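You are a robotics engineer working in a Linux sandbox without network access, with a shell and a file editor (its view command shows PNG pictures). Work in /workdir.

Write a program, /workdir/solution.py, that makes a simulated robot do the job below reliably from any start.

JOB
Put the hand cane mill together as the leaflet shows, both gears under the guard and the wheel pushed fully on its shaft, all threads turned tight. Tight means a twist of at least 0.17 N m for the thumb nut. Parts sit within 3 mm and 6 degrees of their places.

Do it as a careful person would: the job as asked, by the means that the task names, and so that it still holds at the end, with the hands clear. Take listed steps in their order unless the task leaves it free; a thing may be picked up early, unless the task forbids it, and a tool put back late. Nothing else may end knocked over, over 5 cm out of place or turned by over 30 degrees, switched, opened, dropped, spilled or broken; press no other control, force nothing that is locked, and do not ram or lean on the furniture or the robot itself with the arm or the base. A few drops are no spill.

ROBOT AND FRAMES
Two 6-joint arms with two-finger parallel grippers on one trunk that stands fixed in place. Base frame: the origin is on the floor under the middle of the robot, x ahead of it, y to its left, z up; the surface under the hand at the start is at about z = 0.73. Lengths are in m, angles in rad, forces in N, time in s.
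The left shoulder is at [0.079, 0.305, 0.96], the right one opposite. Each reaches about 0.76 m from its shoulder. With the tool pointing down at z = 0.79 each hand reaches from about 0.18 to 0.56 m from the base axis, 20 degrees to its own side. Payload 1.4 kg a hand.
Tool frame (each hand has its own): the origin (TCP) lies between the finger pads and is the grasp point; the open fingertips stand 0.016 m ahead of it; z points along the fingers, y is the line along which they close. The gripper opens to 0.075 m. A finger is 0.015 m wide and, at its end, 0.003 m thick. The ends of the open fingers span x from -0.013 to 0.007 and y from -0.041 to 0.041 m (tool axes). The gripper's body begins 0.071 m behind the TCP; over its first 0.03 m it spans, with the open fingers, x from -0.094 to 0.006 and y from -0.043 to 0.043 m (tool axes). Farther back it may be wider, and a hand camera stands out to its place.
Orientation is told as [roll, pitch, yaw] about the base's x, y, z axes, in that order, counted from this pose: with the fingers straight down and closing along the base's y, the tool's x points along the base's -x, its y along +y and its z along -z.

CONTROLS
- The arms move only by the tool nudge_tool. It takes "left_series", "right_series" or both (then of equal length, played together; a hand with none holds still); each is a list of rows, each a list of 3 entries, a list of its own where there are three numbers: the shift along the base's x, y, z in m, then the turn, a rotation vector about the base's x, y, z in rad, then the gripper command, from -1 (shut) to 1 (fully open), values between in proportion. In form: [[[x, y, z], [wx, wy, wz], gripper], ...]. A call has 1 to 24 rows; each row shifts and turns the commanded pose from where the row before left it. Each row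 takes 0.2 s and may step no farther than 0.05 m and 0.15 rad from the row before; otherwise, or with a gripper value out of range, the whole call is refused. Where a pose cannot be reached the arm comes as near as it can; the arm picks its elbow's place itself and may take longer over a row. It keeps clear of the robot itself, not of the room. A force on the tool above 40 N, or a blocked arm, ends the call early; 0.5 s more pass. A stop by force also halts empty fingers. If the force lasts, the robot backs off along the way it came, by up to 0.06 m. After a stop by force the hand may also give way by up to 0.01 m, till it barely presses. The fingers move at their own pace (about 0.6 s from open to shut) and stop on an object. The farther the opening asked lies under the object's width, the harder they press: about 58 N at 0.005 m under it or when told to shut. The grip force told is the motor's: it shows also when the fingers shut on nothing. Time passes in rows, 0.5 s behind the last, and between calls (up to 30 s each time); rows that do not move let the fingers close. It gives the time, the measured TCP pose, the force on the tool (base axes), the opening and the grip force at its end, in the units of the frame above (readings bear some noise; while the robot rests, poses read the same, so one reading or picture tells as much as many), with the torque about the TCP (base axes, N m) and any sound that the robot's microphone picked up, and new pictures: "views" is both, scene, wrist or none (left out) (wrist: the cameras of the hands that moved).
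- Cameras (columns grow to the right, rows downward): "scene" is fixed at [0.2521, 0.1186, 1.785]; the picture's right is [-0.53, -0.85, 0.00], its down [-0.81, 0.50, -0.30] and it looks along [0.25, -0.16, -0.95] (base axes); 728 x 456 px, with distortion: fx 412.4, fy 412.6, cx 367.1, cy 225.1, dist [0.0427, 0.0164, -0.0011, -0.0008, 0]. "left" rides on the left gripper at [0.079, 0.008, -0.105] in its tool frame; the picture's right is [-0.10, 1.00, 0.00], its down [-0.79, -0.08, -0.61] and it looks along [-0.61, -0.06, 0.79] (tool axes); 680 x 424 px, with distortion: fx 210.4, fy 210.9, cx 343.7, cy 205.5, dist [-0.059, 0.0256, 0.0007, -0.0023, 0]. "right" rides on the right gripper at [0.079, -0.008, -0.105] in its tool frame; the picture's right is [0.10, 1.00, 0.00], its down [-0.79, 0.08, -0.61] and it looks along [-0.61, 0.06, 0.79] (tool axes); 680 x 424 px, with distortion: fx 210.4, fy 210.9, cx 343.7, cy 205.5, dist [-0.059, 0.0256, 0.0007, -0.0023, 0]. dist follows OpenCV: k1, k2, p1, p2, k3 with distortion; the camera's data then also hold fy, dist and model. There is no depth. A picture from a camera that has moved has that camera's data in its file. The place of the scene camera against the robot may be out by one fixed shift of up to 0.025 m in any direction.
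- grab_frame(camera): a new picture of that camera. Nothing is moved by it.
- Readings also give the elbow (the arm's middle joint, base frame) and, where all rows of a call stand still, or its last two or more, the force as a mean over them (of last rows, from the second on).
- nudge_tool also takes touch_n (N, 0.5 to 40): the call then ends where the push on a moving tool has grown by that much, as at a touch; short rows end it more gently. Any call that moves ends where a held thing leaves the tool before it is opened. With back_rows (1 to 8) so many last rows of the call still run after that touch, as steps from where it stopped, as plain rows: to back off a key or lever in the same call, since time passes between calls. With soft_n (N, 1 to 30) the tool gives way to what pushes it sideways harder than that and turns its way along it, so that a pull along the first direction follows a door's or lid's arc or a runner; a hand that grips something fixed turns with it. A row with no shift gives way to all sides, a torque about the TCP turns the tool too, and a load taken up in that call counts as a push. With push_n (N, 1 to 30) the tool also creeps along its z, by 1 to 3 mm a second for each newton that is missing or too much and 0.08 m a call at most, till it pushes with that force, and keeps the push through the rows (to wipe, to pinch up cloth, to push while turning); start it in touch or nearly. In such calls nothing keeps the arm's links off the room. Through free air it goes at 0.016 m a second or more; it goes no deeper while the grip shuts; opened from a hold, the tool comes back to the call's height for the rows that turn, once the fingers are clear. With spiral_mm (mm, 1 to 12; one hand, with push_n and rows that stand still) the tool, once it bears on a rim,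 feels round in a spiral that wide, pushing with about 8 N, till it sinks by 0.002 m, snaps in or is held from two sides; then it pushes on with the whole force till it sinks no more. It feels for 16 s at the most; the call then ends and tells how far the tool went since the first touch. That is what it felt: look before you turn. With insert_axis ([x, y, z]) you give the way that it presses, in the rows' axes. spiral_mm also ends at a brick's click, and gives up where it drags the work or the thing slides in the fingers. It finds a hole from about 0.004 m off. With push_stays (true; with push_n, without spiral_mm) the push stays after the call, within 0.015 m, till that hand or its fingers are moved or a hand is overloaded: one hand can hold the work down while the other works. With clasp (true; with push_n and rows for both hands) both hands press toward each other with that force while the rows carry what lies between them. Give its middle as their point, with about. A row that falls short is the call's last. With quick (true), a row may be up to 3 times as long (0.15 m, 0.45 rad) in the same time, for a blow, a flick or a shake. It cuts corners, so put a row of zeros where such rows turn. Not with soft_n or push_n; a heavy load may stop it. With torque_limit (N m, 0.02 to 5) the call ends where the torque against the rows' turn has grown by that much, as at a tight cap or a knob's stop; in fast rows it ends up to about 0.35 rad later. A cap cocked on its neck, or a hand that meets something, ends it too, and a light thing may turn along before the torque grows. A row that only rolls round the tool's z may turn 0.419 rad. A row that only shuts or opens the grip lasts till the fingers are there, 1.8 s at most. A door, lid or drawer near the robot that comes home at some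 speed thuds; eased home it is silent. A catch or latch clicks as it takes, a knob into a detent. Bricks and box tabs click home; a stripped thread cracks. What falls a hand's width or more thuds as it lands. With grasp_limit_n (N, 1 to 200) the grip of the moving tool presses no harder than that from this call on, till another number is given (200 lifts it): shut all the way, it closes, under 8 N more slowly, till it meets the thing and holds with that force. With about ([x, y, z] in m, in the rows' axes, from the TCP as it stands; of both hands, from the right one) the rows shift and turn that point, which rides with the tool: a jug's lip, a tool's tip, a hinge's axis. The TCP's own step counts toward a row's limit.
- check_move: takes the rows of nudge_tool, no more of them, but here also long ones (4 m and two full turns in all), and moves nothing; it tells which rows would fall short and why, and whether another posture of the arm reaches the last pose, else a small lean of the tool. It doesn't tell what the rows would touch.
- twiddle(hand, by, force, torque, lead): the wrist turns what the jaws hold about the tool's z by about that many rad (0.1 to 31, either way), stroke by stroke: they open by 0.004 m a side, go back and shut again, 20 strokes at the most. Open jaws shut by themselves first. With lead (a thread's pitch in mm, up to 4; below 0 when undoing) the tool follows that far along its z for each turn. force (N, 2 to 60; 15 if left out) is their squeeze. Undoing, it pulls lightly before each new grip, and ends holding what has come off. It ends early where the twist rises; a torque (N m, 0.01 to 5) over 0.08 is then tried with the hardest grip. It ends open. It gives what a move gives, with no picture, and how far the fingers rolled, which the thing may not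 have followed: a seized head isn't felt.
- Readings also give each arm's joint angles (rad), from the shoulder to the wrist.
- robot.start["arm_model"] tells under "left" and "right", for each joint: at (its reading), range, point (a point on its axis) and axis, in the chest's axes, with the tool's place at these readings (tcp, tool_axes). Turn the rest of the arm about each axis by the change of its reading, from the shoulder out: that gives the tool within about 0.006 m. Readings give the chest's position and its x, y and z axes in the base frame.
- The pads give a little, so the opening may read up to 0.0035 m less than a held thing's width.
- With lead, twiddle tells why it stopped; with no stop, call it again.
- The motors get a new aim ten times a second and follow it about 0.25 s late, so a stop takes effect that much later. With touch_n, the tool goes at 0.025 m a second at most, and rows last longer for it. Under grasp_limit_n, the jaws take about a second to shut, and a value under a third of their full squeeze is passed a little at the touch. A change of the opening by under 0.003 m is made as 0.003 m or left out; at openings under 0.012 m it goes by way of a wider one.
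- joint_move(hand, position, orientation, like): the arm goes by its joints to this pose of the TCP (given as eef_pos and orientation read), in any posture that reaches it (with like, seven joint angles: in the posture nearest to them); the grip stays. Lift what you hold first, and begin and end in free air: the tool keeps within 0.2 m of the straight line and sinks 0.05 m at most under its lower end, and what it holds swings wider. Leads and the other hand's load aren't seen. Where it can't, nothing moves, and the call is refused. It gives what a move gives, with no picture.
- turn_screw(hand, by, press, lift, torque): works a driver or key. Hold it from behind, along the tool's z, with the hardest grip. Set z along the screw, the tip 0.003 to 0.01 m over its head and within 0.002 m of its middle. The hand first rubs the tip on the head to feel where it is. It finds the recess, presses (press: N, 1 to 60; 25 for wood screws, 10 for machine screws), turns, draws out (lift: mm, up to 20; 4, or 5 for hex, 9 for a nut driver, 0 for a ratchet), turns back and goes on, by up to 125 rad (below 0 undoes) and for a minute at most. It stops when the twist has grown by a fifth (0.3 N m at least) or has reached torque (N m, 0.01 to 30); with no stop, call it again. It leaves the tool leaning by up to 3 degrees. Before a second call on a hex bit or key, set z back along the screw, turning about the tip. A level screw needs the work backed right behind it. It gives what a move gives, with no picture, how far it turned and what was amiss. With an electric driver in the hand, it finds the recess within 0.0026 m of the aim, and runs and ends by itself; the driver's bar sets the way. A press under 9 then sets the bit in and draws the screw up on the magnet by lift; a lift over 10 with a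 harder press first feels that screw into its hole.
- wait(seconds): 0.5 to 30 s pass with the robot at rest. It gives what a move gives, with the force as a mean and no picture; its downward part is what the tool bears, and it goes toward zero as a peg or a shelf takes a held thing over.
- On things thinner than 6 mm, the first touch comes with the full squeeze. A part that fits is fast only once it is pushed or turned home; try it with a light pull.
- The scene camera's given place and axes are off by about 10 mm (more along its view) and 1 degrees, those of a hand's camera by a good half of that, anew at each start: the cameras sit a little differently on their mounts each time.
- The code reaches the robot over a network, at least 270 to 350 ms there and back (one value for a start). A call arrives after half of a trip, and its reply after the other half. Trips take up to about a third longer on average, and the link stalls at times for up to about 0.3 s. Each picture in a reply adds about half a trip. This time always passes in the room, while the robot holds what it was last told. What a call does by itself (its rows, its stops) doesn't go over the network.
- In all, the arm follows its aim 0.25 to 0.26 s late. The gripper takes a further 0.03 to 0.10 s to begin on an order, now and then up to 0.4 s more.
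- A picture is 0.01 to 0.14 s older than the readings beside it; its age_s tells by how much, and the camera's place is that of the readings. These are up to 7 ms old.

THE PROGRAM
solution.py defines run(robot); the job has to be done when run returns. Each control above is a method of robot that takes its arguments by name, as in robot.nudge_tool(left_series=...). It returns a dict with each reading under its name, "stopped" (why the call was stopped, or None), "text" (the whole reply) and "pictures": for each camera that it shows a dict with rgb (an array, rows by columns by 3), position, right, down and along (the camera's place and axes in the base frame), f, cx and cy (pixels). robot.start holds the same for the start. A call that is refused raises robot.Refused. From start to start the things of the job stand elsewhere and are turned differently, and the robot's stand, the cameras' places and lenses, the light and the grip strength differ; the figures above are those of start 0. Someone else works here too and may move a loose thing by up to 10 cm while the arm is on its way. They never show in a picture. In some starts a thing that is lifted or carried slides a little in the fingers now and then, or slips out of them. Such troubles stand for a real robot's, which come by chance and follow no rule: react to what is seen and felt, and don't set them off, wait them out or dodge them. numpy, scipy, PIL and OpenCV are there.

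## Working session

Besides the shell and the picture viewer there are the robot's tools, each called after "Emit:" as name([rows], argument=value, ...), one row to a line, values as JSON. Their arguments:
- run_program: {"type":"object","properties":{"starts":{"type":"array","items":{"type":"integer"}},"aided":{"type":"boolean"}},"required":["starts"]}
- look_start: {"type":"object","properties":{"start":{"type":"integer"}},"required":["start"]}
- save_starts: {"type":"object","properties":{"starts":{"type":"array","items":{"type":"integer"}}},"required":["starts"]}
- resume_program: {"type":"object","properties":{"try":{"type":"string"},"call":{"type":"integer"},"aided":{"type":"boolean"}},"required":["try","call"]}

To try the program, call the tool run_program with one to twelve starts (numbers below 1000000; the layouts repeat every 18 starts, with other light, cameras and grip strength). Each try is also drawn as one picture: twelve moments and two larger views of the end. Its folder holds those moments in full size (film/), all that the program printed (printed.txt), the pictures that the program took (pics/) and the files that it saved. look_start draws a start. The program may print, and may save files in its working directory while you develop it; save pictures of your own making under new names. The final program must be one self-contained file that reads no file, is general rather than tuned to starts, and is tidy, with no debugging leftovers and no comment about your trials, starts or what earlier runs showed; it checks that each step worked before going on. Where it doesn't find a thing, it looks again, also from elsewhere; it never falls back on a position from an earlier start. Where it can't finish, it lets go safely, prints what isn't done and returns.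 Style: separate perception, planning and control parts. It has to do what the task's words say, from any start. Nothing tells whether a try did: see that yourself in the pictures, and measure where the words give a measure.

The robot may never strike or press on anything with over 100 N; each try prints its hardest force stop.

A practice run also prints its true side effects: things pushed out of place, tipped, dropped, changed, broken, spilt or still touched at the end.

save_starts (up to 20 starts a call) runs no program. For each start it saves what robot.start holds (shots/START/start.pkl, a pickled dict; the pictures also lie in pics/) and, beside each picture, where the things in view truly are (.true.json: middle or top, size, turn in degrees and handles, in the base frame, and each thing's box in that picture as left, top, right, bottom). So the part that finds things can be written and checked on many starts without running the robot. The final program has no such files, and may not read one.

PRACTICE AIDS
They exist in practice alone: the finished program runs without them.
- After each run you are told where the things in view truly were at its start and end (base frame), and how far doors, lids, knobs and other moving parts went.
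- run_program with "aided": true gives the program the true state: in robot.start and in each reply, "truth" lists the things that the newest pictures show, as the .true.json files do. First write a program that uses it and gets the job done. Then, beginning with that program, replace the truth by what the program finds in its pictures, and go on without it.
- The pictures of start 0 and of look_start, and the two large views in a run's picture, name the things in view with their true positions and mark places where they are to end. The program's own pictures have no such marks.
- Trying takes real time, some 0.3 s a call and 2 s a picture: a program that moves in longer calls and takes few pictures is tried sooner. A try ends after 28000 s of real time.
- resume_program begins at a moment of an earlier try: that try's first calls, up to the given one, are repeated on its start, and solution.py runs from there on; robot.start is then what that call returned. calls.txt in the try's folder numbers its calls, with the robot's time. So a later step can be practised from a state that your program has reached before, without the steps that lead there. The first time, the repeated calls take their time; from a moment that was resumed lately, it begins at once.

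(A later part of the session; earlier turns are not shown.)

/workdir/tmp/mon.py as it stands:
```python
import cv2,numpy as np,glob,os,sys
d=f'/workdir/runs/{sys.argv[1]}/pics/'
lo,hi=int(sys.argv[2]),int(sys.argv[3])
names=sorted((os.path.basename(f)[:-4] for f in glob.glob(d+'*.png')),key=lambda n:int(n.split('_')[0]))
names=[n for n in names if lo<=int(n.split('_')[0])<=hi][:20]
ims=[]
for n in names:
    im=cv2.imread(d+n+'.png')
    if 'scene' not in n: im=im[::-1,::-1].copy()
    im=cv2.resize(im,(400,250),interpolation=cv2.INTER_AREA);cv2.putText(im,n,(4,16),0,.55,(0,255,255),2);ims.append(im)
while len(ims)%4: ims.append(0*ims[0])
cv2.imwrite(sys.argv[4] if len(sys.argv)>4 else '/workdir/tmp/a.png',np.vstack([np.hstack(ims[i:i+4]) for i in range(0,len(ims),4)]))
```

```bash
cd /workdir; cat dev/judge.py; cat > tmp/ends045.txt <<'E'
160: cane mill frame middle [0.345, 0.093, 0.809], turned -41.0 degrees; juice pan middle [0.343, 0.094, 0.756], turned -41.0 degrees; half bearing middle [0.304, 0.128, 0.854], turned 140.0 degrees; double bearing middle [0.385, 0.059, 0.819], turned -40.0 degrees; short roller middle [0.34, 0.098, 0.796], turned 50.0 degrees; gear guard middle [0.286, 0.142, 0.818], turned -40.0 degrees; mill top plate middle [0.345, 0.092, 0.878], turned 139.0 degrees; hand wheel middle [0.418, 0.032, 0.842], turned 50.0 degrees; feed chute middle [0.305, 0.047, 0.785], turned -41.0 degrees; thumb nut middle [0.289, 0.109, 0.888], turned 65.0 degrees; thumb nut middle [0.401, 0.076, 0.888], turned 43.0 degrees
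162: cane mill frame middle [0.346, -0.046, 0.809], turned -40.0 degrees; juice pan middle [0.346, -0.046, 0.756], turned 139.0 degrees; half bearing middle [0.306, -0.011, 0.784], turned 140.0 degrees; half bearing middle [0.387, -0.08, 0.784], turned -40.0 degrees; double bearing middle [0.386, -0.08, 0.819], turned -40.0 degrees; half bearing middle [0.387, -0.08, 0.854], turned -40.0 degrees; short roller middle [0.341, -0.042, 0.796], turned -130.0 degrees; long roller middle [0.351, -0.05, 0.842], turned -130.0 degrees; gear guard middle [0.287, 0.004, 0.818], turned -40.0 degrees; mill top plate middle [0.346, -0.046, 0.878], turned -40.0 degrees; hand wheel middle [0.42, -0.107, 0.842], turned 53.0 degrees; feed chute middle [0.307, -0.092, 0.785], turned -40.0 degrees; thumb nut middle [0.29, -0.03, 0.888], turned 33.0 degrees; thumb nut middle [0.402, -0.062, 0.888], turned 30.0 degrees
163: cane mill frame middle [0.35, 0.084, 0.809], turned -41.0 degrees; juice pan middle [0.347, 0.084, 0.756], turned 139.0 degrees; half bearing middle [0.31, 0.119, 0.854], turned 139.0 degrees; gear guard middle [0.293, 0.135, 0.818], turned -41.0 degrees; mill top plate middle [0.35, 0.083, 0.878], turned 138.0 degrees; hand wheel middle [0.422, 0.022, 0.842], turned 49.0 degrees; feed chute middle [0.31, 0.038, 0.785], turned -41.0 degrees; thumb nut middle [0.295, 0.101, 0.888], turned -27.0 degrees; thumb nut middle [0.406, 0.067, 0.888], turned -132.0 degrees
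165: cane mill frame middle [0.348, -0.045, 0.809], turned -41.0 degrees; juice pan middle [0.346, -0.044, 0.756], turned 139.0 degrees; half bearing middle [0.307, -0.011, 0.784], turned -40.0 degrees; half bearing middle [0.388, -0.08, 0.784], turned -40.0 degrees; half bearing middle [0.388, -0.08, 0.854], turned -40.0 degrees; short roller middle [0.343, -0.041, 0.796], turned -130.0 degrees; long roller middle [0.353, -0.049, 0.842], turned -130.0 degrees; gear guard middle [0.29, 0.005, 0.818], turned -40.0 degrees; mill top plate middle [0.348, -0.045, 0.878], turned -40.0 degrees; hand wheel middle [0.421, -0.107, 0.842], turned 50.0 degrees; feed chute middle [0.308, -0.091, 0.785], turned -41.0 degrees; thumb nut middle [0.292, -0.029, 0.888], turned -154.0 degrees; thumb nut middle [0.404, -0.062, 0.888], turned -89.0 degrees
166: cane mill frame middle [0.344, 0.098, 0.809], turned -41.0 degrees; juice pan middle [0.343, 0.099, 0.756], turned -41.0 degrees; half bearing middle [0.303, 0.133, 0.784], turned -41.0 degrees; double bearing middle [0.304, 0.134, 0.819], turned -41.0 degrees; half bearing middle [0.304, 0.134, 0.854], turned 139.0 degrees; double bearing middle [0.384, 0.064, 0.819], turned -41.0 degrees; short roller middle [0.339, 0.103, 0.796], turned -131.0 degrees; long roller middle [0.349, 0.094, 0.842], turned 49.0 degrees; gear guard middle [0.286, 0.149, 0.818], turned -41.0 degrees; mill top plate middle [0.343, 0.098, 0.878], turned 139.0 degrees; hand wheel middle [0.416, 0.036, 0.841], turned 49.0 degrees; feed chute middle [0.304, 0.052, 0.785], turned -41.0 degrees; thumb nut middle [0.288, 0.115, 0.888], turned -174.0 degrees; thumb nut middle [0.399, 0.081, 0.888], turned -136.0 degrees
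169: cane mill frame middle [0.346, 0.092, 0.809], turned -42.0 degrees; juice pan middle [0.346, 0.09, 0.756], turned 138.0 degrees; gear guard middle [0.288, 0.143, 0.818], turned -41.0 degrees; mill top plate middle [0.345, 0.092, 0.878], turned 138.0 degrees; hand wheel middle [0.418, 0.029, 0.842], turned 48.0 degrees; feed chute middle [0.305, 0.046, 0.785], turned -42.0 degrees; thumb nut middle [0.29, 0.109, 0.888], turned 110.0 degrees; thumb nut middle [0.401, 0.074, 0.888], turned -126.0 degrees
172: cane mill frame middle [0.344, 0.093, 0.809], turned -41.0 degrees; juice pan middle [0.345, 0.093, 0.756], turned -41.0 degrees; half bearing middle [0.304, 0.128, 0.784], turned -41.0 degrees; double bearing middle [0.304, 0.128, 0.819], turned -41.0 degrees; half bearing middle [0.304, 0.128, 0.854], turned -41.0 degrees; half bearing middle [0.385, 0.058, 0.784], turned -40.0 degrees; double bearing middle [0.384, 0.059, 0.819], turned -41.0 degrees; half bearing middle [0.384, 0.059, 0.854], turned -41.0 degrees; short roller middle [0.339, 0.098, 0.796], turned -131.0 degrees; long roller middle [0.349, 0.089, 0.842], turned 49.0 degrees; gear guard middle [0.286, 0.144, 0.818], turned -41.0 degrees; mill top plate middle [0.344, 0.093, 0.878], turned 139.0 degrees; hand wheel middle [0.417, 0.031, 0.842], turned 49.0 degrees; feed chute middle [0.305, 0.047, 0.785], turned -41.0 degrees; thumb nut middle [0.289, 0.11, 0.888], turned -174.0 degrees; thumb nut middle [0.4, 0.077, 0.888], turned -163.0 degrees
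175: cane mill frame middle [0.345, 0.091, 0.809], turned -41.0 degrees; juice pan middle [0.343, 0.091, 0.756], turned -41.0 degrees; half bearing middle [0.305, 0.126, 0.784], turned -41.0 degrees; double bearing middle [0.305, 0.126, 0.819], turned -41.0 degrees; half bearing middle [0.304, 0.126, 0.854], turned -41.0 degrees; double bearing middle [0.385, 0.056, 0.819], turned 139.0 degrees; short roller middle [0.34, 0.096, 0.796], turned -131.0 degrees; long roller middle [0.35, 0.087, 0.842], turned 49.0 degrees; gear guard middle [0.287, 0.141, 0.818], turned -41.0 degrees; mill top plate middle [0.345, 0.09, 0.878], turned 138.0 degrees; hand wheel middle [0.417, 0.029, 0.842], turned 49.0 degrees; feed chute middle [0.305, 0.045, 0.785], turned -41.0 degrees; thumb nut middle [0.289, 0.108, 0.888], turned 166.0 degrees; thumb nut middle [0.4, 0.074, 0.888], turned 59.0 degrees
E
python dev/judge.py tmp/ends045.txt; ls runs/045_start177/pics | grep png | sort -n | tail -120 | tr '\n' ' '
```

```text
import sys,re,numpy as np
PL={'juice pan':[(0,0,756)],'half bearing':[(s*53.1,0,z) for s in(1,-1) for z in(784,854)],'double bearing':[(53.1,0,819),(-53.1,0,819)],'short roller':[(-6.3,0,796)],'long roller':[(6.5,0,842)],'gear guard':[(-77,0,818)],'mill top plate':[(0,0,878)],'hand wheel':[(96,0,842)],'feed chute':[(0,-61,785)],'thumb nut':[(53.1,24,888),(-53.1,-24,888)]}
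for l in open(sys.argv[1]):
    s,l=l.split(':',1);T=[(n.strip(),np.array(eval(c))*1e3,float(y)) for n,c,y in re.findall(r'([a-z ]+) middle (\[[^]]*\]), turned (\S+)',l)]
    _,c0,y0=T[0];a=np.radians(y0);R=np.array([[np.cos(a),np.sin(a),0],[-np.sin(a),np.cos(a),0],[0,0,1]]);o=[]
    for n,c,y in T[1:]:
        if n not in PL: continue
        p=R@(c-[*c0[:2],0]);d=min((p-q for q in np.array(PL[n],float)),key=np.linalg.norm)
        o.append((np.linalg.norm(d),n,d.round(1),0 if 'nut' in n else abs((y-y0+45)%90-45)))
    w=max(o,key=lambda x:x[0]);print(s,len(o),'parts listed; worst %.1f mm'%w[0],w[1],w[2],'worst turn',max(x[3] for x in o),'wheel',[x[2] for x in o if 'wheel' in x[1]][0])
160 10 parts listed; worst 2.2 mm juice pan [-2.2 -0.6  0. ] worst turn 1.0 wheel [-0.9  1.9  0. ]
162 13 parts listed; worst 1.1 mm half bearing [-0.   1.1  0. ] worst turn 3.0 wheel [-0.1  0.8  0. ]
163 8 parts listed; worst 3.0 mm juice pan [-2.3 -2.   0. ] worst turn 1.0 wheel [-1.   0.4  0. ]
165 12 parts listed; worst 2.2 mm juice pan [-2.2 -0.6  0. ] worst turn 1.0 wheel [-0.2  1.1  0. ]
166 13 parts listed; worst 1.5 mm hand wheel [-1.   0.4 -1. ] worst turn 0.0 wheel [-1.   0.4 -1. ]
169 7 parts listed; worst 2.0 mm juice pan [ 1.3 -1.5  0. ] worst turn 1.0 wheel [-0.3  1.4  0. ]
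172 15 parts listed; worst 1.1 mm hand wheel [-0.2  1.1  0. ] worst turn 1.0 wheel [-0.2  1.1  0. ]
175 13 parts listed; worst 2.0 mm juice pan [-1.5 -1.3  0. ] worst turn 1.0 wheel [-1.   0.4  0. ]
691_left.png 698_left.png 702_left.png 706_right.png 710_right.png 713_right.png 719_right.png 721_right.png 732_right.png 738_left.png 741_left.png 743_left.png 749_left.png 752_left.png 760_left.png 765_left.png 767_left.png 772_left.png 776_left.png 781_left.png 792_left.png 802_left.png 810_left.png 821_left.png 829_left.png 838_left.png 847_left.png 867_left.png 887_left.png 907_left.png 926_left.png 948_left.png 968_left.png 983_left.png 987_left.png 989_left.png 995_left.png 998_left.png 1005_left.png 1010_left.png 1014_left.png 1019_left.png 1023_left.png 1028_left.png 1038_left.png 1048_left.png 1056_left.png 1065_left.png 1074_left.png 1082_left.png 1092_left.png 1100_left.png 1120_left.png 1139_left.png 1159_left.png 1178_left.png 1203_left.png 1208_left.png 1210_left.png 1218_left.png 1221_left.png 1224_left.png 1226_left.png 1229_left.png 1231_left.png 1234_left.png 1236_left.png 1239_left.png 1241_left.png 1244_left.png 1246_left.png 1249_left.png 1252_left.png 1255_left.png 1257_left.png 1260_left.png 1262_left.png 1265_left.png 1268_left.png 1271_left.png 1273_left.png 1277_left.png 1280_left.png 1284_left.png 1286_left.png 1289_left.png 1291_left.png 1294_left.png 1296_left.png 1300_left.png 1303_left.png 1307_left.png 1310_left.png 1314_left.png 1317_left.png 1321_left.png 1324_left.png 1327_left.png 1329_left.png 1332_left.png 1334_left.png 1337_left.png 1339_left.png 1342_left.png 1344_left.png 1347_left.png 1350_left.png 1353_left.png 1355_left.png 1358_left.png 1360_left.png 1363_left.png 1365_left.png 1368_left.png 1370_left.png 1373_left.png 1375_left.png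 1378_left.png 1380_left.png 1383_left.png 
```

```bash
cd /workdir; python tmp/mon.py 045_start177 1203 1256 tmp/a.png; python tmp/mon.py 045_start177 1329 1390 tmp/b.png; grep -n "PAN" src/b_models.py; grep -n "def chute_shape" -A16 src/b_models.py; grep -n "CHUTE" src/b_models.py; grep -n "class Misgivings" -A32 src/g_planner.py; grep -n "class Stops" -A62 src/g_planner.py
```

```text
140:PAN = Kind('juice pan', Shape(painted(STEEL, basin(42.2, 49.5, 8, 1.3, 2.5, 19.4, 3.3))), 0.1, twins='z', beds=[-Z, Z],
164:                   (SHORT, mm_pose(-40.2, -35, 36.3)), (PAN, mm_pose(-65, 80, 6)), (GUARD, mm_pose(71, 96, 6)),
217:LEAFLET = [Seat(PAN, mm_pose(0, 0, 15.9), [(0, 105, 24), (0, 92, 12), (0, 45, 11)], 0, [(0, 22, 8), (0, 34, 8)]),
59:def chute_shape():
60-    return Shape(painted(STEEL, [box(-5, 5, -5, 5, 0, 60.5), box(-17.6, 17.6, -22, 40, 60.5, 62.7),
61-                                 box(-17.6, -15.6, -22, 40, 62.7, 78), box(15.6, 17.6, -22, 40, 62.7, 78)]))
62-
63-
64-def wheel_shape():
65-    a = np.arange(16) * np.pi / 8
66-    section = np.c_[56.2 + 5.85 * np.cos(a), 0 * a, 5.85 + 5.85 * np.sin(a)]
67-    rim = [turned(np.vstack([section, turned(section, 10 * DEG)]), i * 10 * DEG) for i in range(36)]
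68-    spokes = [turned(lathe([(4, 10.5), (4, 56.2)], axis=0, at=(0, 0, 5.85), sides=16), i * 60 * DEG) for i in range(6)]
69-    handle = lathe([(7.7, 10.3), (9, 51.7), (6, 58.1)], at=(52.1, 0, 0))
70-    return Shape(painted(RED, rim + spokes + [lathe([(12.5, 0), (12.5, 24)])]) + [(handle, WOOD)],
71-                 [lathe([(7.1, 0), (7.1, 24)], sides=6)])
72-
73-
74-def tray_shape(roller_x, stands):
75-    wood, cuts = [], []
151:CHUTE = Kind('feed chute', chute_shape(), 0.05, beds=[(0, 1, -0.58), (0, -1, -0.28), (1, 0, -0.21), (-1, 0, -0.21)],
165:                   (CHUTE, mm_pose(98, -40.2, 6))],
229:           Seat(CHUTE, mm_pose(0, -71.1, 15.9), [(0, -22, 32), (0, 0, 24)], 18.1, [(0, 0, 0), (0, 0, 7)],
351:class Misgivings:
352-    """Costs on the grasps that have been tried for a part: on taking it where it lies, and on putting it in."""
353-
354-    def __init__(self, kind):
355-        self.grasps = Grasps.of(kind).poses
356-        self.taking, self.seating = np.zeros((2, len(self.grasps)))
357-
358-    def add(self, grasp):
359-        self.taking += shunning(self.grasps, [grasp])
360-
361-    def moved(self):
362-        """Once the part has left its place, no cost on taking it may outweigh a regrasp, or it is moved on forever."""
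363-        excess = np.maximum(self.taking - (Router.LEG_COST - 1), 0)
364-        self.taking -= excess
365-        self.seating += excess
366-
367-
368-def seat_goals(seat, frame, rests):
369-    lead, span = np.array(seat.lead) * MM, np.array(seat.span) * MM
370-    return [Goal(frame @ polyline(shifted(rest, release), lead - release), 0.5 * k, rest, release,
371-                 frame @ shifted(rest, (seat.depth + 4) * MM * unit(lead[-1])), seat.lean * DEG, span)
372-            for rest in rests for k, release in enumerate(np.array(seat.release) * MM)]
373-
374-
375-def table_goals(kind, spots):
376-    """Ways to set a thing down; those on which it would stand tall and tippy cost more."""
377-    goals = []
378-    for bed in kind.beds:
379-        corners = apply(bed, kind.shape.vertices)
380-        feet = corners[corners[:, 2] < 0.3 * MM, :2]
381-        tippy = ramp(corners[:, 2].max() / (np.ptp(feet, axis=0).min() + MM), 2, 6)
382-        goals += [Goal(line(shifted(T, spot), 0.035 * Z), 0.7 * tippy)
383-                  for spot in spots for T in resting_turns(kind, [bed], 30 * DEG)]
409:class Stops:
410-    """Goals of one thing, with the cost of each grasp there for each arm. Only the table is checked at once."""
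411-
412-    def __init__(self, arms, space, kind, goals, added=0.0):
413-        self.arms, self.kind, self.goals, self.grasps = arms, kind, goals, Grasps.of(kind)
414-        self.spaces = beside_parked(space, arms)
415-        poses, levels, self.floor_costs = self.grasps.poses, {}, []
416-        self.costs = np.full((len(arms), len(goals), len(poses)), np.inf, np.float32)
417-        for j, goal in enumerate(goals):
418-            T = goal.way[-1]
419-            key = tuple(T[2].round(5))
420-            if key not in levels:
421-                levels[key] = clearance_cost(Space([]).hand_gap(T @ poses, self.grasps.widths, False))
422-            self.floor_costs.append(levels[key])
423-            usable = (levels[key] < np.inf) & (-poses[:, :3, 2] @ (way_back(goal.way) @ T[:3, :3]) >= np.cos(goal.lean))
424-            for a, arm in enumerate(arms):
425-                self.costs[a, j, usable] = posture_costs(arm.chain, goal.way, poses[usable]) + goal.cost
426-            self.costs[:, j] += levels[key]
427-            if goal.rest is not None:
428-                usable = np.isfinite(self.costs[:, j]).any(0)
429-                widths = self.grasps.widths[usable]
430-                self.costs[:, j, usable] += (2 * blindness(space, kind.shape, goal.mouth, poses[usable]) ** 2
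431-                                             + 6 * ((widths < goal.span[0]) | (widths > goal.span[1])))
432-        self.costs += self.grasps.costs / 2 + added
433-        self.checked = np.zeros(self.costs.shape, bool)
434-        self.best = self.grasps.by_family(self.costs)
435-
436-    def member(self, a, j, family):
437-        members = np.flatnonzero(self.grasps.family == family)
438-        return members[self.costs[a, j, members].argmin()]
439-
440-    def confirm(self, a, j, family, elsewhere):
441-        """Whether the family's best grasp is known to be free. If not, checks a batch of the most promising."""
442-        if self.checked[a, j, self.member(a, j, family)]:
443-            return True
444-        total = np.where(self.checked[a, j], np.inf, self.costs[a, j] + elsewhere[self.grasps.family])
445-        batch = np.argsort(total)[:min(16 + self.checked[a, j].sum(), np.isfinite(total).sum())]
446-        gaps = way_gaps(self.arms[a].chain, self.spaces[a], self.kind, self.goals[j].way,
447-                        self.grasps.poses[batch], self.grasps.widths[batch])
448-        self.costs[a, j, batch] += clearance_cost(gaps) - self.floor_costs[j][batch]
449-        self.checked[a, j, batch] = True
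450-        self.best[a, j] = self.grasps.by_family(self.costs[a, j])
451-        return False
452-
453-
454-class Router:
455-    """Finds how to bring a thing from where it lies to a goal, by way of regrasps on the table if need be."""
456-    LEG_COST = 3.0
457-
458-    def __init__(self, arms, space, kind, lift, goals, spots, misgivings):
459-        self.arms, self.space, self.kind, self.spots = arms, space, kind, spots
460-        self.first = Stops(arms, space, kind, [Goal(lift)], misgivings.taking)
461-        self.last = Stops(arms, space, kind, goals, misgivings.seating)
462-        self.between = None
463-
464-    def first_leg(self):
465-        """The first leg of the cheapest route, or None."""
466-        cost, hops = self._search(self._direct)
467-        if cost > 2 * self.LEG_COST and np.isfinite(self.first.best).any() and self.kind.beds and self.spots:
468-            self.between = Stops(self.arms, self.space, self.kind, table_goals(self.kind, self.spots))
469-            cost, hops = min((cost, hops), self._search(self._by_stopovers), key=lambda route: route[0])
470-        if not hops:
471-            return None
```

View /workdir/tmp/a.png

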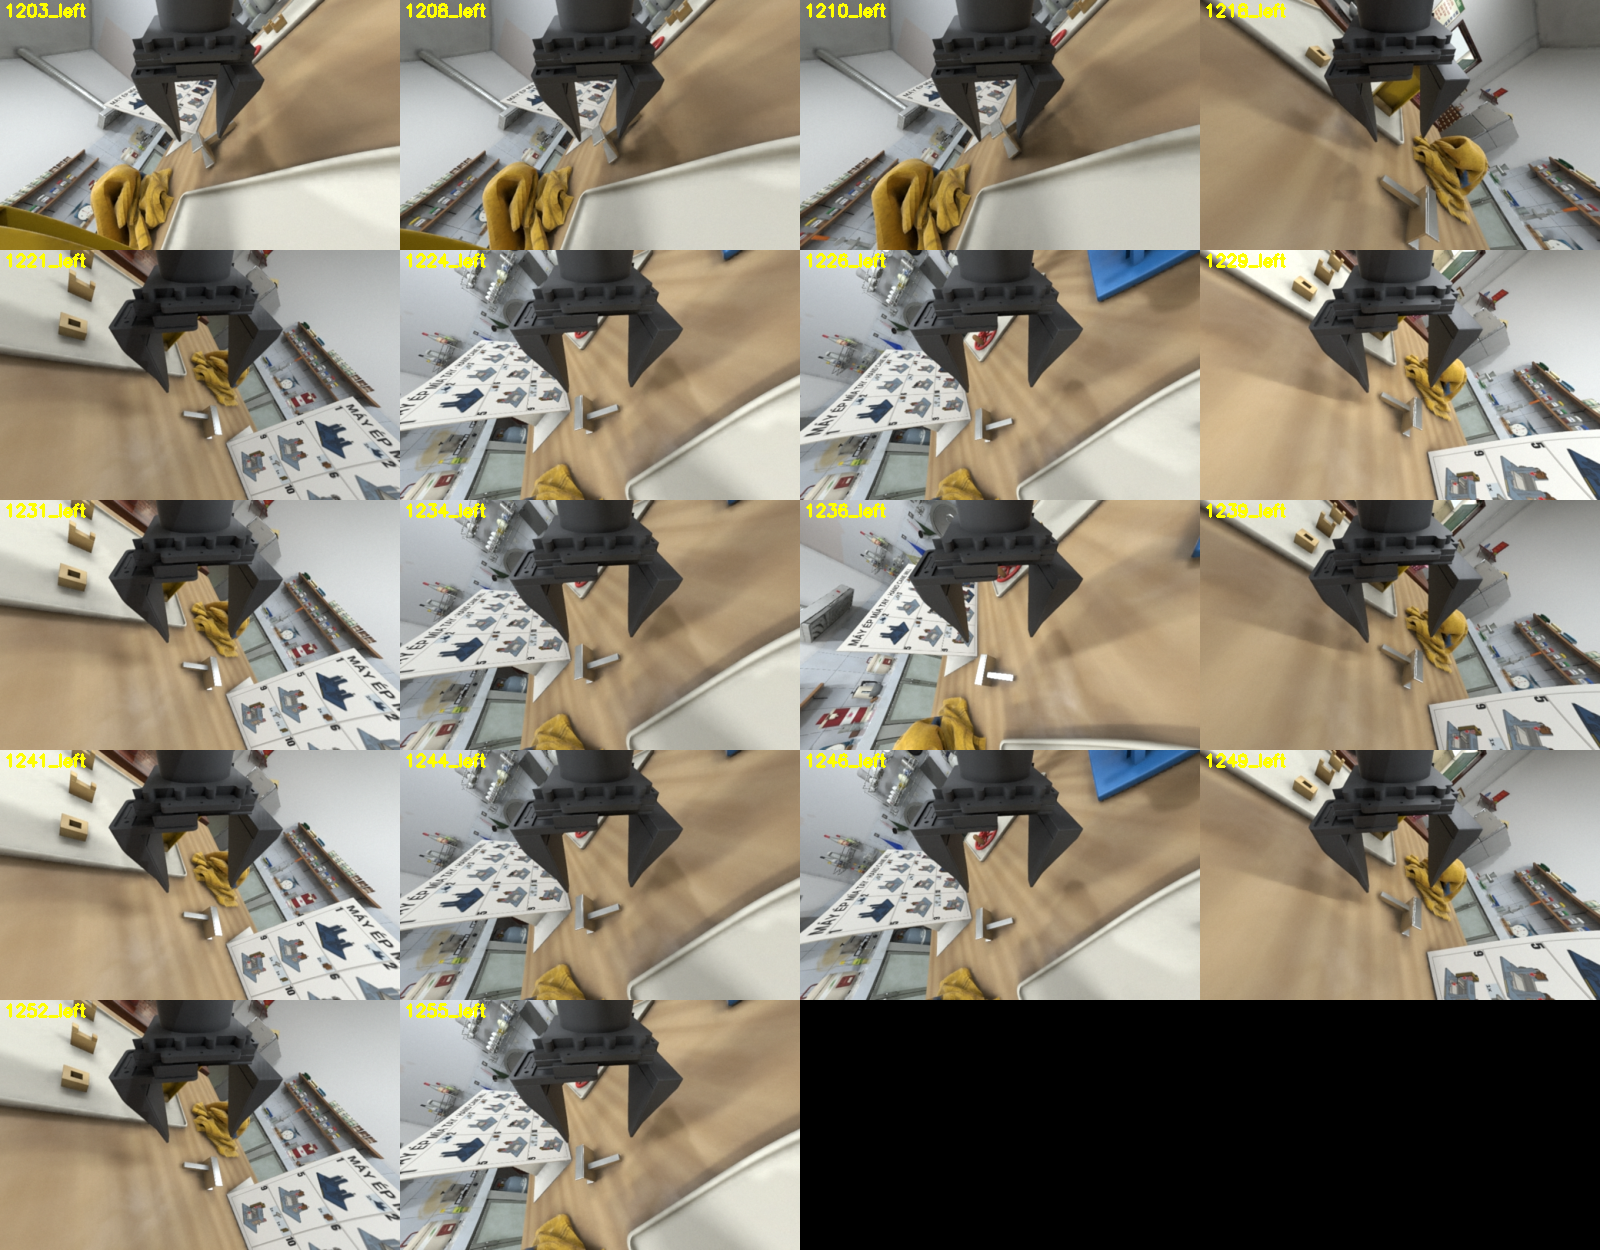

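View /workdir/tmp/b.png

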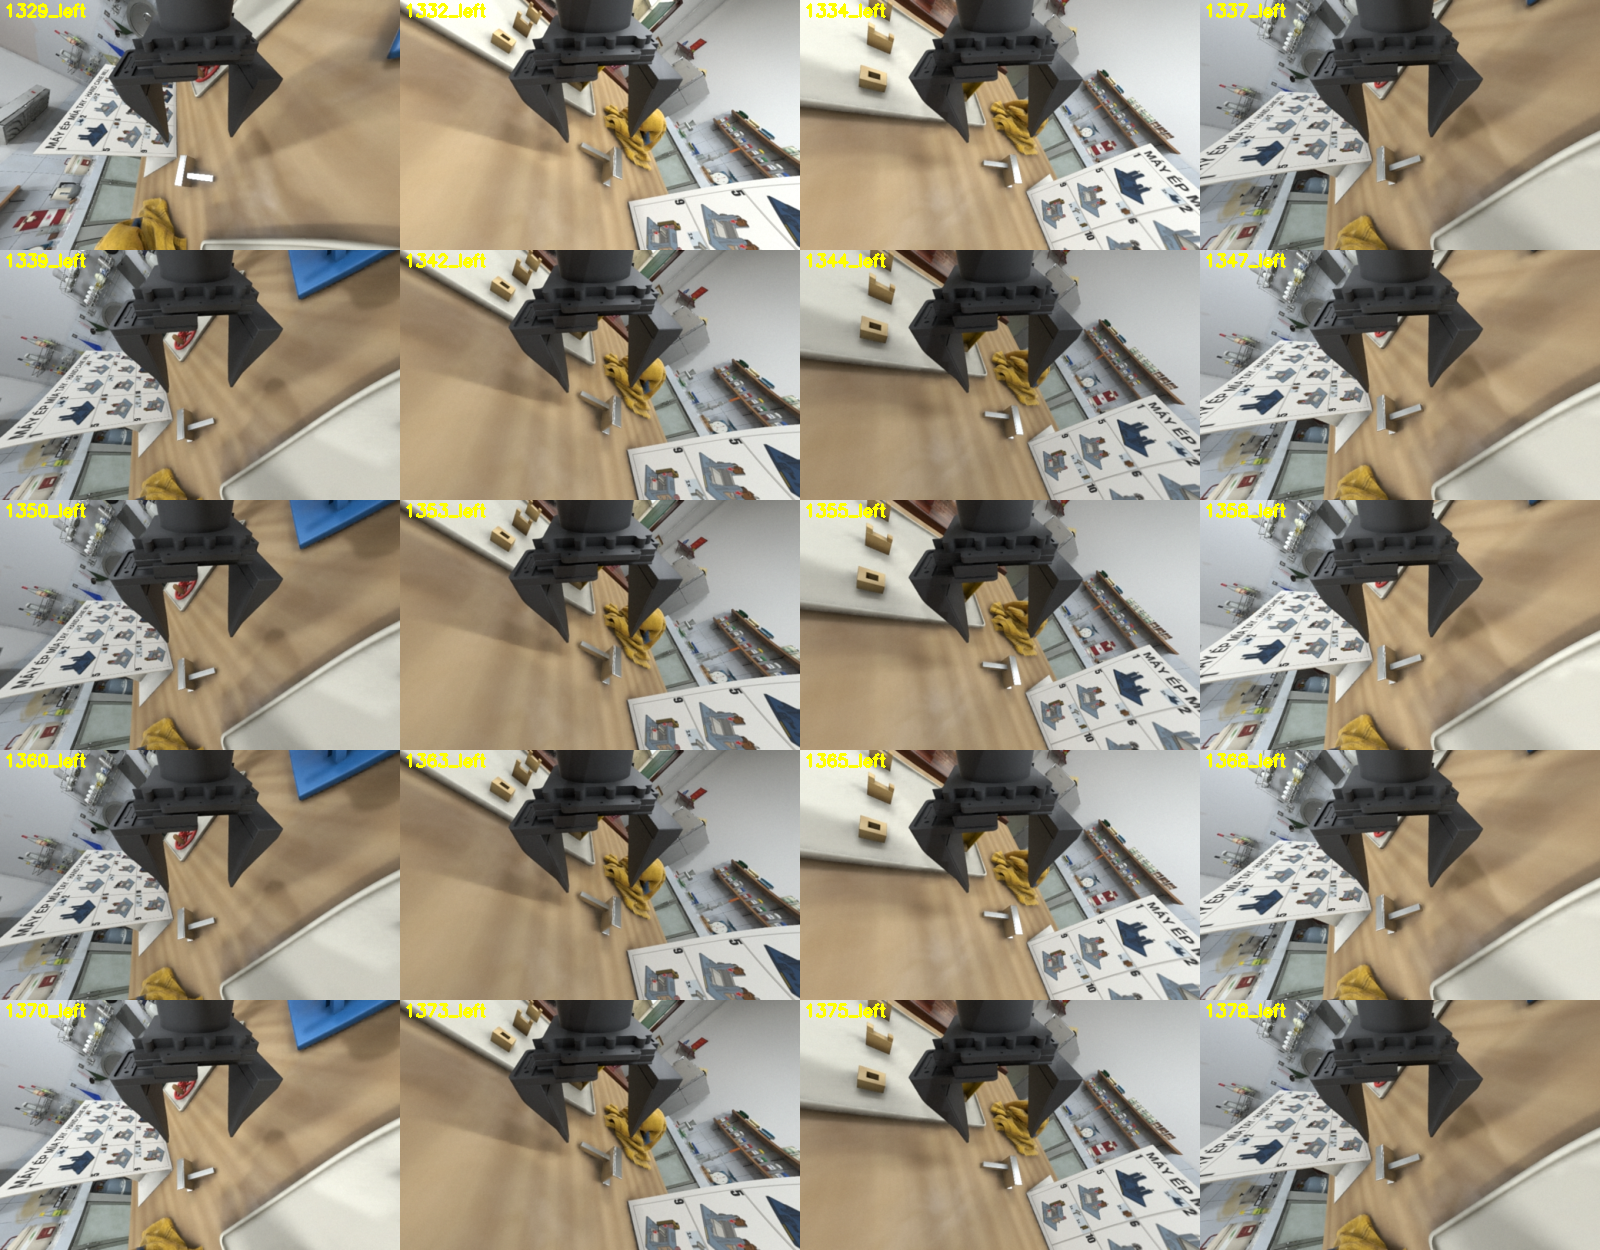

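```bash
cd /workdir; sed -n 1,202p src/g_planner.py; sed -n 262,350p src/g_planner.py; sed -n 384,408p src/g_planner.py
```

```text
# ======================================================================================
# Planning: free space
# ======================================================================================
ATTITUDES = np.array([turns(Z, azimuth * DEG) @ turns(Y, -tilt * DEG) @ TOOL_DOWN @ turns(Z, roll * DEG)
                      for tilt in range(0, 70, 11) for azimuth in range(0, 360, 20 if tilt else 360)
                      for roll in range(0, 360, 30 if tilt else 10)])


def hand_points(openings, fine):
    """Points on the hand, in the tool's frame, for each opening."""
    half = np.asarray(openings, float)[..., None, None] / 2 * Y
    rigid = np.vstack([PALM.skin(8 if fine else 18), CAMERA_STALK.skin(12 if fine else 22)])
    fingers = [shape.skin(5 if fine else 11) + side * half for shape, side in zip(FINGER_HULLS, (1, -1))]
    return np.concatenate(fingers + [np.broadcast_to(rigid, half.shape[:-2] + rigid.shape)], axis=-2)


class Space:
    """The solids that the robot keeps clear of, over the table and short of what stands behind the trays."""

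    def __init__(self, solids, back=np.inf, floor=TABLE):
        self.solids, self.back, self.floor = list(solids), back, floor
        corners = [apply(T, shape.vertices) for shape, T in self.solids]
        self.boxes = [np.float32([v.min(0) - FAR_ENOUGH, v.max(0) + FAR_ENOUGH]) for v in corners]
        self.spikes = [tip for shape, T in self.solids if shape is FRAME.shape for tip in apply(T, STUD_TIPS)]

    def plus(self, solids):
        return Space(self.solids + list(solids), self.back, self.floor)

    def gap(self, points):
        """The least clearance of each set of points; points has the shape (sets, points, 3)."""
        gap = np.full(len(points), FAR_ENOUGH)
        if not len(points):
            return gap
        axes = np.ascontiguousarray(np.moveaxis(points, -1, 0), np.float32)
        low, high = axes.min(2).T, axes.max(2).T
        gap = np.minimum(gap, np.minimum(low[:, 2] - self.floor, self.back - high[:, 0]))
        for (shape, T), (a, b) in zip(self.solids, self.boxes):
            sets = np.flatnonzero((low < b).all(1) & (high > a).all(1) & (gap > -2 * MM))
            x, y, z = axes[:, sets]
            i, j = np.nonzero((x > a[0]) & (x < b[0]) & (y > a[1]) & (y < b[1]) & (z > a[2]) & (z < b[2]))
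            if len(i):
                np.minimum.at(gap, sets[i], shape.distance(apply(inv(T), points[sets[i], j])))
        return gap

    def hand_gap(self, tools, openings, fine=True):
        """The hand's clearance at each tool pose."""
        openings = np.broadcast_to(openings, len(tools))
        gaps = [self.gap(apply(tools[i:i + 200], hand_points(openings[i:i + 200], fine)))
                for i in range(0, len(tools), 200)]
        return np.minimum(np.concatenate([np.zeros(0)] + gaps), self.spike_gap(tools, openings))

    def spike_gap(self, tools, openings):
        """Thin spikes slip between the hand's points, so the clearance is also measured from their tips."""
        gap = np.full(len(tools), FAR_ENOUGH)
        for spike in self.spikes:
            x, y, z = apply(inv(tools), [spike])[:, 0].T
            finger = FINGER_HULLS[0].distance(np.c_[x, abs(y) - openings / 2, z])
            gap = np.minimum(gap, np.minimum(finger, PALM.distance(np.c_[x, y, z])) - STUD_RADIUS)
        return gap

    def arm_gap(self, chain, q):
        links = chain.links(q)
        return self.gap(np.concatenate([apply(links[k], ARM_LINKS[k].skin(28)) for k in (1, 2)], axis=1))

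    def whole_gap(self, chain, q, opening):
        return min(self.hand_gap(chain.tool(q[None]), opening, False)[0], self.arm_gap(chain, q[None])[0])


def space_around(shape, T=SAME):
    """The space around one thing, with nothing else in it."""
    return Space([(shape, T)], floor=-np.inf)


def free_space(world, tool=None, skip=()):
    """The space among the things that no hand holds; for a given tool, also around the other arm and its load."""
    solids = [(body.kind.shape, body.pose) for body in world.known()
              if body not in skip and not (body.held and tool in (None, body.parent))]
    solids += [solid for other in world.tools.values() if tool not in (None, other) for solid in other.solids()]
    return Space(solids + [(TRUNK, SAME), (MAST, SAME)], world.back_edge() + 0.035)


def beside_parked(space, arms):
    """For each arm, the space that is left to it while the other is parked."""
    return [space.plus(solid for other in arms if other is not arm for solid in other.tool.solids(other.tool.home))
            for arm in arms]


class Ground:
    """The bare table top between the trays' outer edges, as a map of distances from what stands on it."""
    CELL = 2 * MM
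    CORNER = np.array([0.1, -0.9])

    def __init__(self, space, trays):
        edges = np.vstack([apply(tray.pose, tray.kind.shape.vertices) for tray in trays])[:, 1]
        (x0, y0), (x1, y1) = self._cells(np.array([[NEAR_EDGE, edges.min() + 0.02], [space.back, edges.max() - 0.02]]))
        bare = np.zeros((900, 450), np.uint8)
        bare[y0:y1, x0:x1] = 1
        for shape, T in space.solids:
            corners = apply(T, shape.vertices)
            if corners[:, 2].min() < TABLE + 0.04:
                cv2.fillConvexPoly(bare, cv2.convexHull(self._cells(corners)), 0)
        self.distances = self.CELL * (cv2.distanceTransform(bare, cv2.DIST_L2, 5)
                                      - cv2.distanceTransform(1 - bare, cv2.DIST_L2, 5))

    def _cells(self, points):
        return np.clip(np.round((points[..., :2] - self.CORNER) / self.CELL), 0, [449, 899]).astype(np.int32)

    def room(self, points):
        cells = self._cells(points)
        return self.distances[cells[..., 1], cells[..., 0]]

    def spots(self, radius, count):
        """Well spread places with room for a thing of that radius and for the fingers."""
        grid = ground((NEAR_EDGE, 0.62), (-0.5, 0.51), 0.01)
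        grid = grid[self.room(grid) > radius + 0.016]
        spots, apart = [], np.full(len(grid), 0.11)
        while len(spots) < count and apart.max(initial=0) > 0.02:
            spots.append(grid[np.argmax(apart - 0.15 * norm((grid - (0.34, 0, TABLE)) * (2, 0.6, 0)))])
            apart = np.minimum(apart, norm(grid - spots[-1]))
        return spots


def line(T, shift, spacing=0.016):
    """Poses along a straight way that starts shift away from T and ends at T."""
    return shifted(T, np.linspace(1, 0, int(np.ceil(norm(shift) / spacing)) + 1)[:, None] * shift)


def polyline(T, shifts):
    """Poses along a way that leads through the shifts from T and ends at T."""
    corners = np.vstack([shifts, np.zeros(3)])
    return np.concatenate([line(shifted(T, b), a - b)[:-1] for a, b in zip(corners, corners[1:])] + [T[None]])


def posture_line(q0, q1, spacing=0.035):
    return q0 + np.linspace(0, 1, int(abs(q1 - q0).max() / spacing) + 2)[:, None] * (q1 - q0)


def find_path(chain, space, start, goal, opening, load, margin=16 * MM):
    """Postures from start to goal that keep the arm and its load (points in the tool's frame) clear, or None."""
    points = np.vstack([hand_points(opening, False), load])

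    def gaps(q):
        tools = chain.tool(q)
        hand = np.minimum(space.gap(apply(tools, points)), space.spike_gap(tools, opening))
        return np.c_[hand, space.arm_gap(chain, q)]

    ends = np.array([start, goal])
    allowance = gaps(ends) - 2.5 * MM
    marks = apply(chain.tool(ends), [(0, 0, 0), (0, 0, -0.12)])

    def free(a, b):
        q = posture_line(a, b)
        q = np.vstack([q, (q[0] + q[1]) / 2, (q[-2] + q[-1]) / 2])
        away = norm(apply(chain.tool(q), [(0, 0, 0), (0, 0, -0.12)])[:, None] - marks).min(2)
        need = np.minimum((allowance + 0.25 * np.maximum(away - 6 * MM, 0)[..., None]).min(1), margin)
        return all((gaps(q[k::3]) >= need[k::3]).all() for k in (1, 2, 0))

    if free(start, goal):
        return [start, goal]
    raise_arm = np.array([0, -1.0, 0.35, 0.65, 0, 0])
    trees = [[[start]], [[goal]]]
    for attempt in range(400):
        side = attempt % 2
        level = min(attempt / 40, 1.0)
        branch = trees[side][0 if attempt < 30 else RANDOM.integers(len(trees[side]))]
        step = ((ends[1 - side] - branch[-1]) * RANDOM.choice([0, 0.15, 0.3, 0.5])
                + raise_arm * RANDOM.uniform(0.06 - 0.3 * (attempt > 80), 0.25 + 0.5 * level)
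                + RANDOM.standard_normal(6) * RANDOM.uniform(0, 0.4) * level ** 2)
        step *= RANDOM.choice([0.25, 0.5, 1]) if attempt > 80 else 1
        via = np.clip(branch[-1] + step, chain.low + 5 * DEG, chain.high - 5 * DEG)
        if chain.reach(via) < chain.LEAST_REACH or not free(branch[-1], via):
            continue
        trees[side].append(branch + [via])
        for other in sorted(trees[1 - side], key=lambda b: len(b) + norm(b[-1] - via))[:4]:
            if free(via, other[-1]):
                path = branch + [via] + other[::-1]
                return path[::-1] if side else path
    return None


def way_out(chain, space, T, openings, back=Z):
    """The opening, and the straight shift between T and the free air, with which the empty hand is clearest."""
    options = []
    steps = np.arange(0, 0.15, 0.008)
    for direction in (back, -T[:3, 2], unit(back - T[:3, 2]), Z):
        tools = shifted(T, steps[:, None] * direction)
        postures, near = chain.solve(tools), shifted(T, np.arange(2, 25, 2)[:, None] * MM * direction)
        within = np.cumprod(chain.room(postures).min(1) > 3 * DEG).sum()
        for opening in openings if within > 3 else ():
            gaps = space.hand_gap(tools[:within], opening)
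            gaps[0] = space.hand_gap(tools[[0] * 4], np.linspace(openings[-1], opening, 4)).min()
            gaps[1:4] = space.hand_gap(near, opening).reshape(3, 4).min(1)
            gaps = np.minimum(gaps, space.arm_gap(chain, postures[:within]) - 3 * MM)
            end = 3 + np.argmax(np.minimum(gaps[3:], 13 * MM) - 0.02 * abs(steps[3:within] - 0.04))
            least = np.minimum(gaps[:end + 1], 6 * MM)
            options.append((least.min() + 0.3 * least.mean() + 0.2 * min(gaps[end], 13 * MM) - 0.004 * steps[end]
                            - 1e-5 * len(options), opening, steps[end] * direction))
    return max(options, key=lambda option: option[0])[1:] if options else (openings[-1], np.zeros(3))


        self.starts = np.flatnonzero(np.diff(self.family, prepend=-1))
        self.poses, self.widths = poses[keep], widths[keep]
        pad = np.array(list(itertools.product(np.linspace(-7, 6, 6), [0], np.linspace(-10, 12, 9)))) * MM
        depth = np.maximum(self.widths / 2 - 1.2 * MM, 0)[:, None, None] * Y
        touch = np.min([kind.shape.contains(apply(self.poses, pad + side * depth).reshape(-1, 3))
                        .reshape(len(keep), -1).mean(1) for side in (1, -1)], axis=0)
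        lever = norm(np.cross(centres[keep] - kind.shape.middle, R[keep, :, 1]))
        self.costs = costs[keep] + ramp(touch, 0.6, 0.0) ** 2 + min(kind.mass, 0.5) * lever / 0.012

    @staticmethod
    def _families(kind, poses):
        def features(T):
            return (T[:, :3] * [1, 1, 1, 30]).reshape(len(T), -1)

        tree, family = cKDTree(features(poses)), np.arange(len(poses))
        for twin in kind.twins:
            distance, index = tree.query(features(twin @ poses), distance_upper_bound=0.02)
            family = np.where(np.isfinite(distance), np.minimum(family, index), family)
        return family

    def by_family(self, costs):
        return np.minimum.reduceat(costs, self.starts, axis=-1)


def ajar(width):
    """The least opening with which the fingers pass a thing of that width."""
    return np.clip(width + 7 * MM, 12.5 * MM, FULL_OPENING)


def clearance_cost(gap):
    return np.where(gap > 0.8 * MM, 3 * ramp(gap, 7 * MM, 0) ** 2 + 0.3 * ramp(gap, 15 * MM, 0), np.inf)


def posture_costs(chain, way, grasps):
    """Strain of the arm on a way of a thing with each grasp; inf where it cannot follow."""
    cost = np.full(len(grasps), np.inf)
    downward = -grasps[:, :3, 2] @ way[-1, 2, :3]
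    left = np.flatnonzero(downward > -0.15)
    q = chain.solve(way[-1] @ grasps[left])
    strain = chain.strain(q)
    left, q, strain = (v[np.isfinite(strain)] for v in (left, q, strain))
    far = chain.solve(way[0] @ grasps[left])
    cost[left] = np.where(abs(far - q).max(-1) < 1.2, np.maximum(strain, chain.strain(far)), np.inf)
    return cost + 0.3 * ramp(downward, 0.9, 0.0)


def way_gaps(chain, space, kind, way, grasps, widths):
    """The hand's clearance along a way of a thing, provided that it can get out past the thing where the way ends."""
    openings, ends = ajar(widths), way[-1] @ grasps
    gap = space.hand_gap(ends, openings, fine=False)
    for k, T in enumerate(way[::-1]):
        left = np.flatnonzero(gap > 0)
        tools = T @ grasps[left]
        gap[left] = np.minimum(gap[left], space.hand_gap(tools, openings[left]))
        if k in (0, len(way) - 1):
            gap[left] = np.minimum(gap[left], space.arm_gap(chain, chain.solve(tools)) - 6 * MM)
    space, shut_in = space.plus([(kind.shape, way[-1])] if kind else []), gap > 0
    for directions in (np.tile(way_back(way), (len(ends), 1)), -ends[:, :3, 2]):
        left = np.flatnonzero(shut_in)
        for distance in (0.032, 0.02, 0.01, ajar(0) / 2):
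            tools = shifted(ends[left], distance * directions[left])
            left = left[space.hand_gap(tools, openings[left], False) > 0.5 * MM]
        shut_in[left] = False
    return np.where(shut_in, -1, gap)


def way_back(way):
    return unit(way[-2, :3, 3] - way[-1, :3, 3])


def blindness(space, shape, T, grasps):
    """The share of a thing at T that other things hide from the hand's camera, for each grasp."""
    eyes = apply(T @ grasps, [EYE])[:, 0]
    return np.mean([first_hits([(solid, shifted(P, -point)) for solid, P in space.solids], unit(eyes - point))[0]
                    < norm(eyes - point) for point in apply(T, some_of(shape.marks[:, :3], 6))], axis=0)


# A goal is a way of a thing to where it is let go. If it is a seat, rest is where the thing belongs in the frame and
# mouth is its pose as it meets the seat. If it topples, the thing does not stay as it is let go.
Goal = namedtuple('Goal', 'way cost rest release mouth lean span topples',
                  defaults=[0.0, None, None, None, np.pi, None, False])
Leg = namedtuple('Leg', 'arm grasp width goal slanted', defaults=[False])


def shunning(grasps, tried):
    """A cost on the grasps that are like those that have been tried in vain."""
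    return sum(1.5 * np.exp(-(norm((grasps - grasp)[:, :3].reshape(-1, 12)) / 0.6) ** 2) for grasp in tried)


    return goals


def righting_goals(kind, T, spots):
    """Ways to let a thing go askew, so that it drops onto a side on which it is more nearly upright than at T."""
    goals = []
    for bed, axis in itertools.product(kind.beds, (X, Y, -X, -Y)):
        if bed[2, 2] > T[2, 2] + 0.2:
            askew = pose(R=turns(axis, 15 * DEG)) @ bed
            askew[2, 3] -= apply(askew, kind.shape.vertices)[:, 2].min()
            goals += [Goal(line(shifted(P, spot), 0.035 * Z), 1 - bed[2, 2], topples=True)
                      for spot in spots for P in resting_turns(kind, [askew], 30 * DEG)]
    return goals


def hanging_goals(kind, local, opening, spots):
    """Ways to put a held thing down on whichever corner comes lowest. The lower its middle ends, the better."""
    tools = pose(R=ATTITUDES[::7])
    poses, hand = tools @ local, apply(tools, hand_points(ajar(opening), True))
    origins = apply(poses, [kind.shape.middle])[:, 0]
    heights = origins[:, 2] - np.minimum(apply(poses, kind.shape.vertices)[..., 2].min(1), hand[..., 2].min(1) - 3 * MM)
    return [Goal(line(shifted(T, spot - origin + height * Z), 0.035 * Z), 40 * height)
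            for spot in spots for T, origin, height in zip(poses, origins, heights)]
```

```bash
cd /workdir; python - <<'E'
import cv2,numpy as np
d='/workdir/runs/045_start177/pics/'
ims=[cv2.imread(d+n+'.png')[::-1,::-1] for n in ('1208_left','1210_left')]
ims=[cv2.resize(i[170:330,250:450],None,fx=4,fy=4,interpolation=cv2.INTER_CUBIC) for i in ims]
cv2.imwrite('/workdir/tmp/a.png',np.hstack(ims))
E
sed -n 1128,1150p runs/045_start177/calls.txt; sed -n 151,153p src/b_models.py
```

```text
1128 2171.9 s nudge_tool
1129 2173.2 s nudge_tool
1130 2174.5 s nudge_tool
1131 2175.7 s nudge_tool
1132 2177.6 s nudge_tool
1133 2179.7 s nudge_tool
1134 2185.5 s nudge_tool
1135 2186.7 s nudge_tool
1136 2187.1 s grab_frame
1137 2189.3 s nudge_tool
1138 2191.2 s nudge_tool
1139 2193.1 s nudge_tool
1140 2194.9 s nudge_tool
1141 2195.3 s grab_frame
1142 2197.1 s nudge_tool
1143 2197.5 s grab_frame
1144 2199.7 s nudge_tool
1145 2201.0 s nudge_tool
1146 2202.5 s nudge_tool
1147 2204.7 s nudge_tool
1148 2206.6 s nudge_tool
1149 2212.3 s nudge_tool
1150 2214.0 s nudge_tool
CHUTE = Kind('feed chute', chute_shape(), 0.05, beds=[(0, 1, -0.58), (0, -1, -0.28), (1, 0, -0.21), (-1, 0, -0.21)],
             odd_beds=[Z, X, -X], grips=(
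    grips([0], [-14, 0, 12, 26], [69, 75], X, 35.2) + grips([-16.6, 16.6], [-14, 0], [74], X, 2, 0.7)
```

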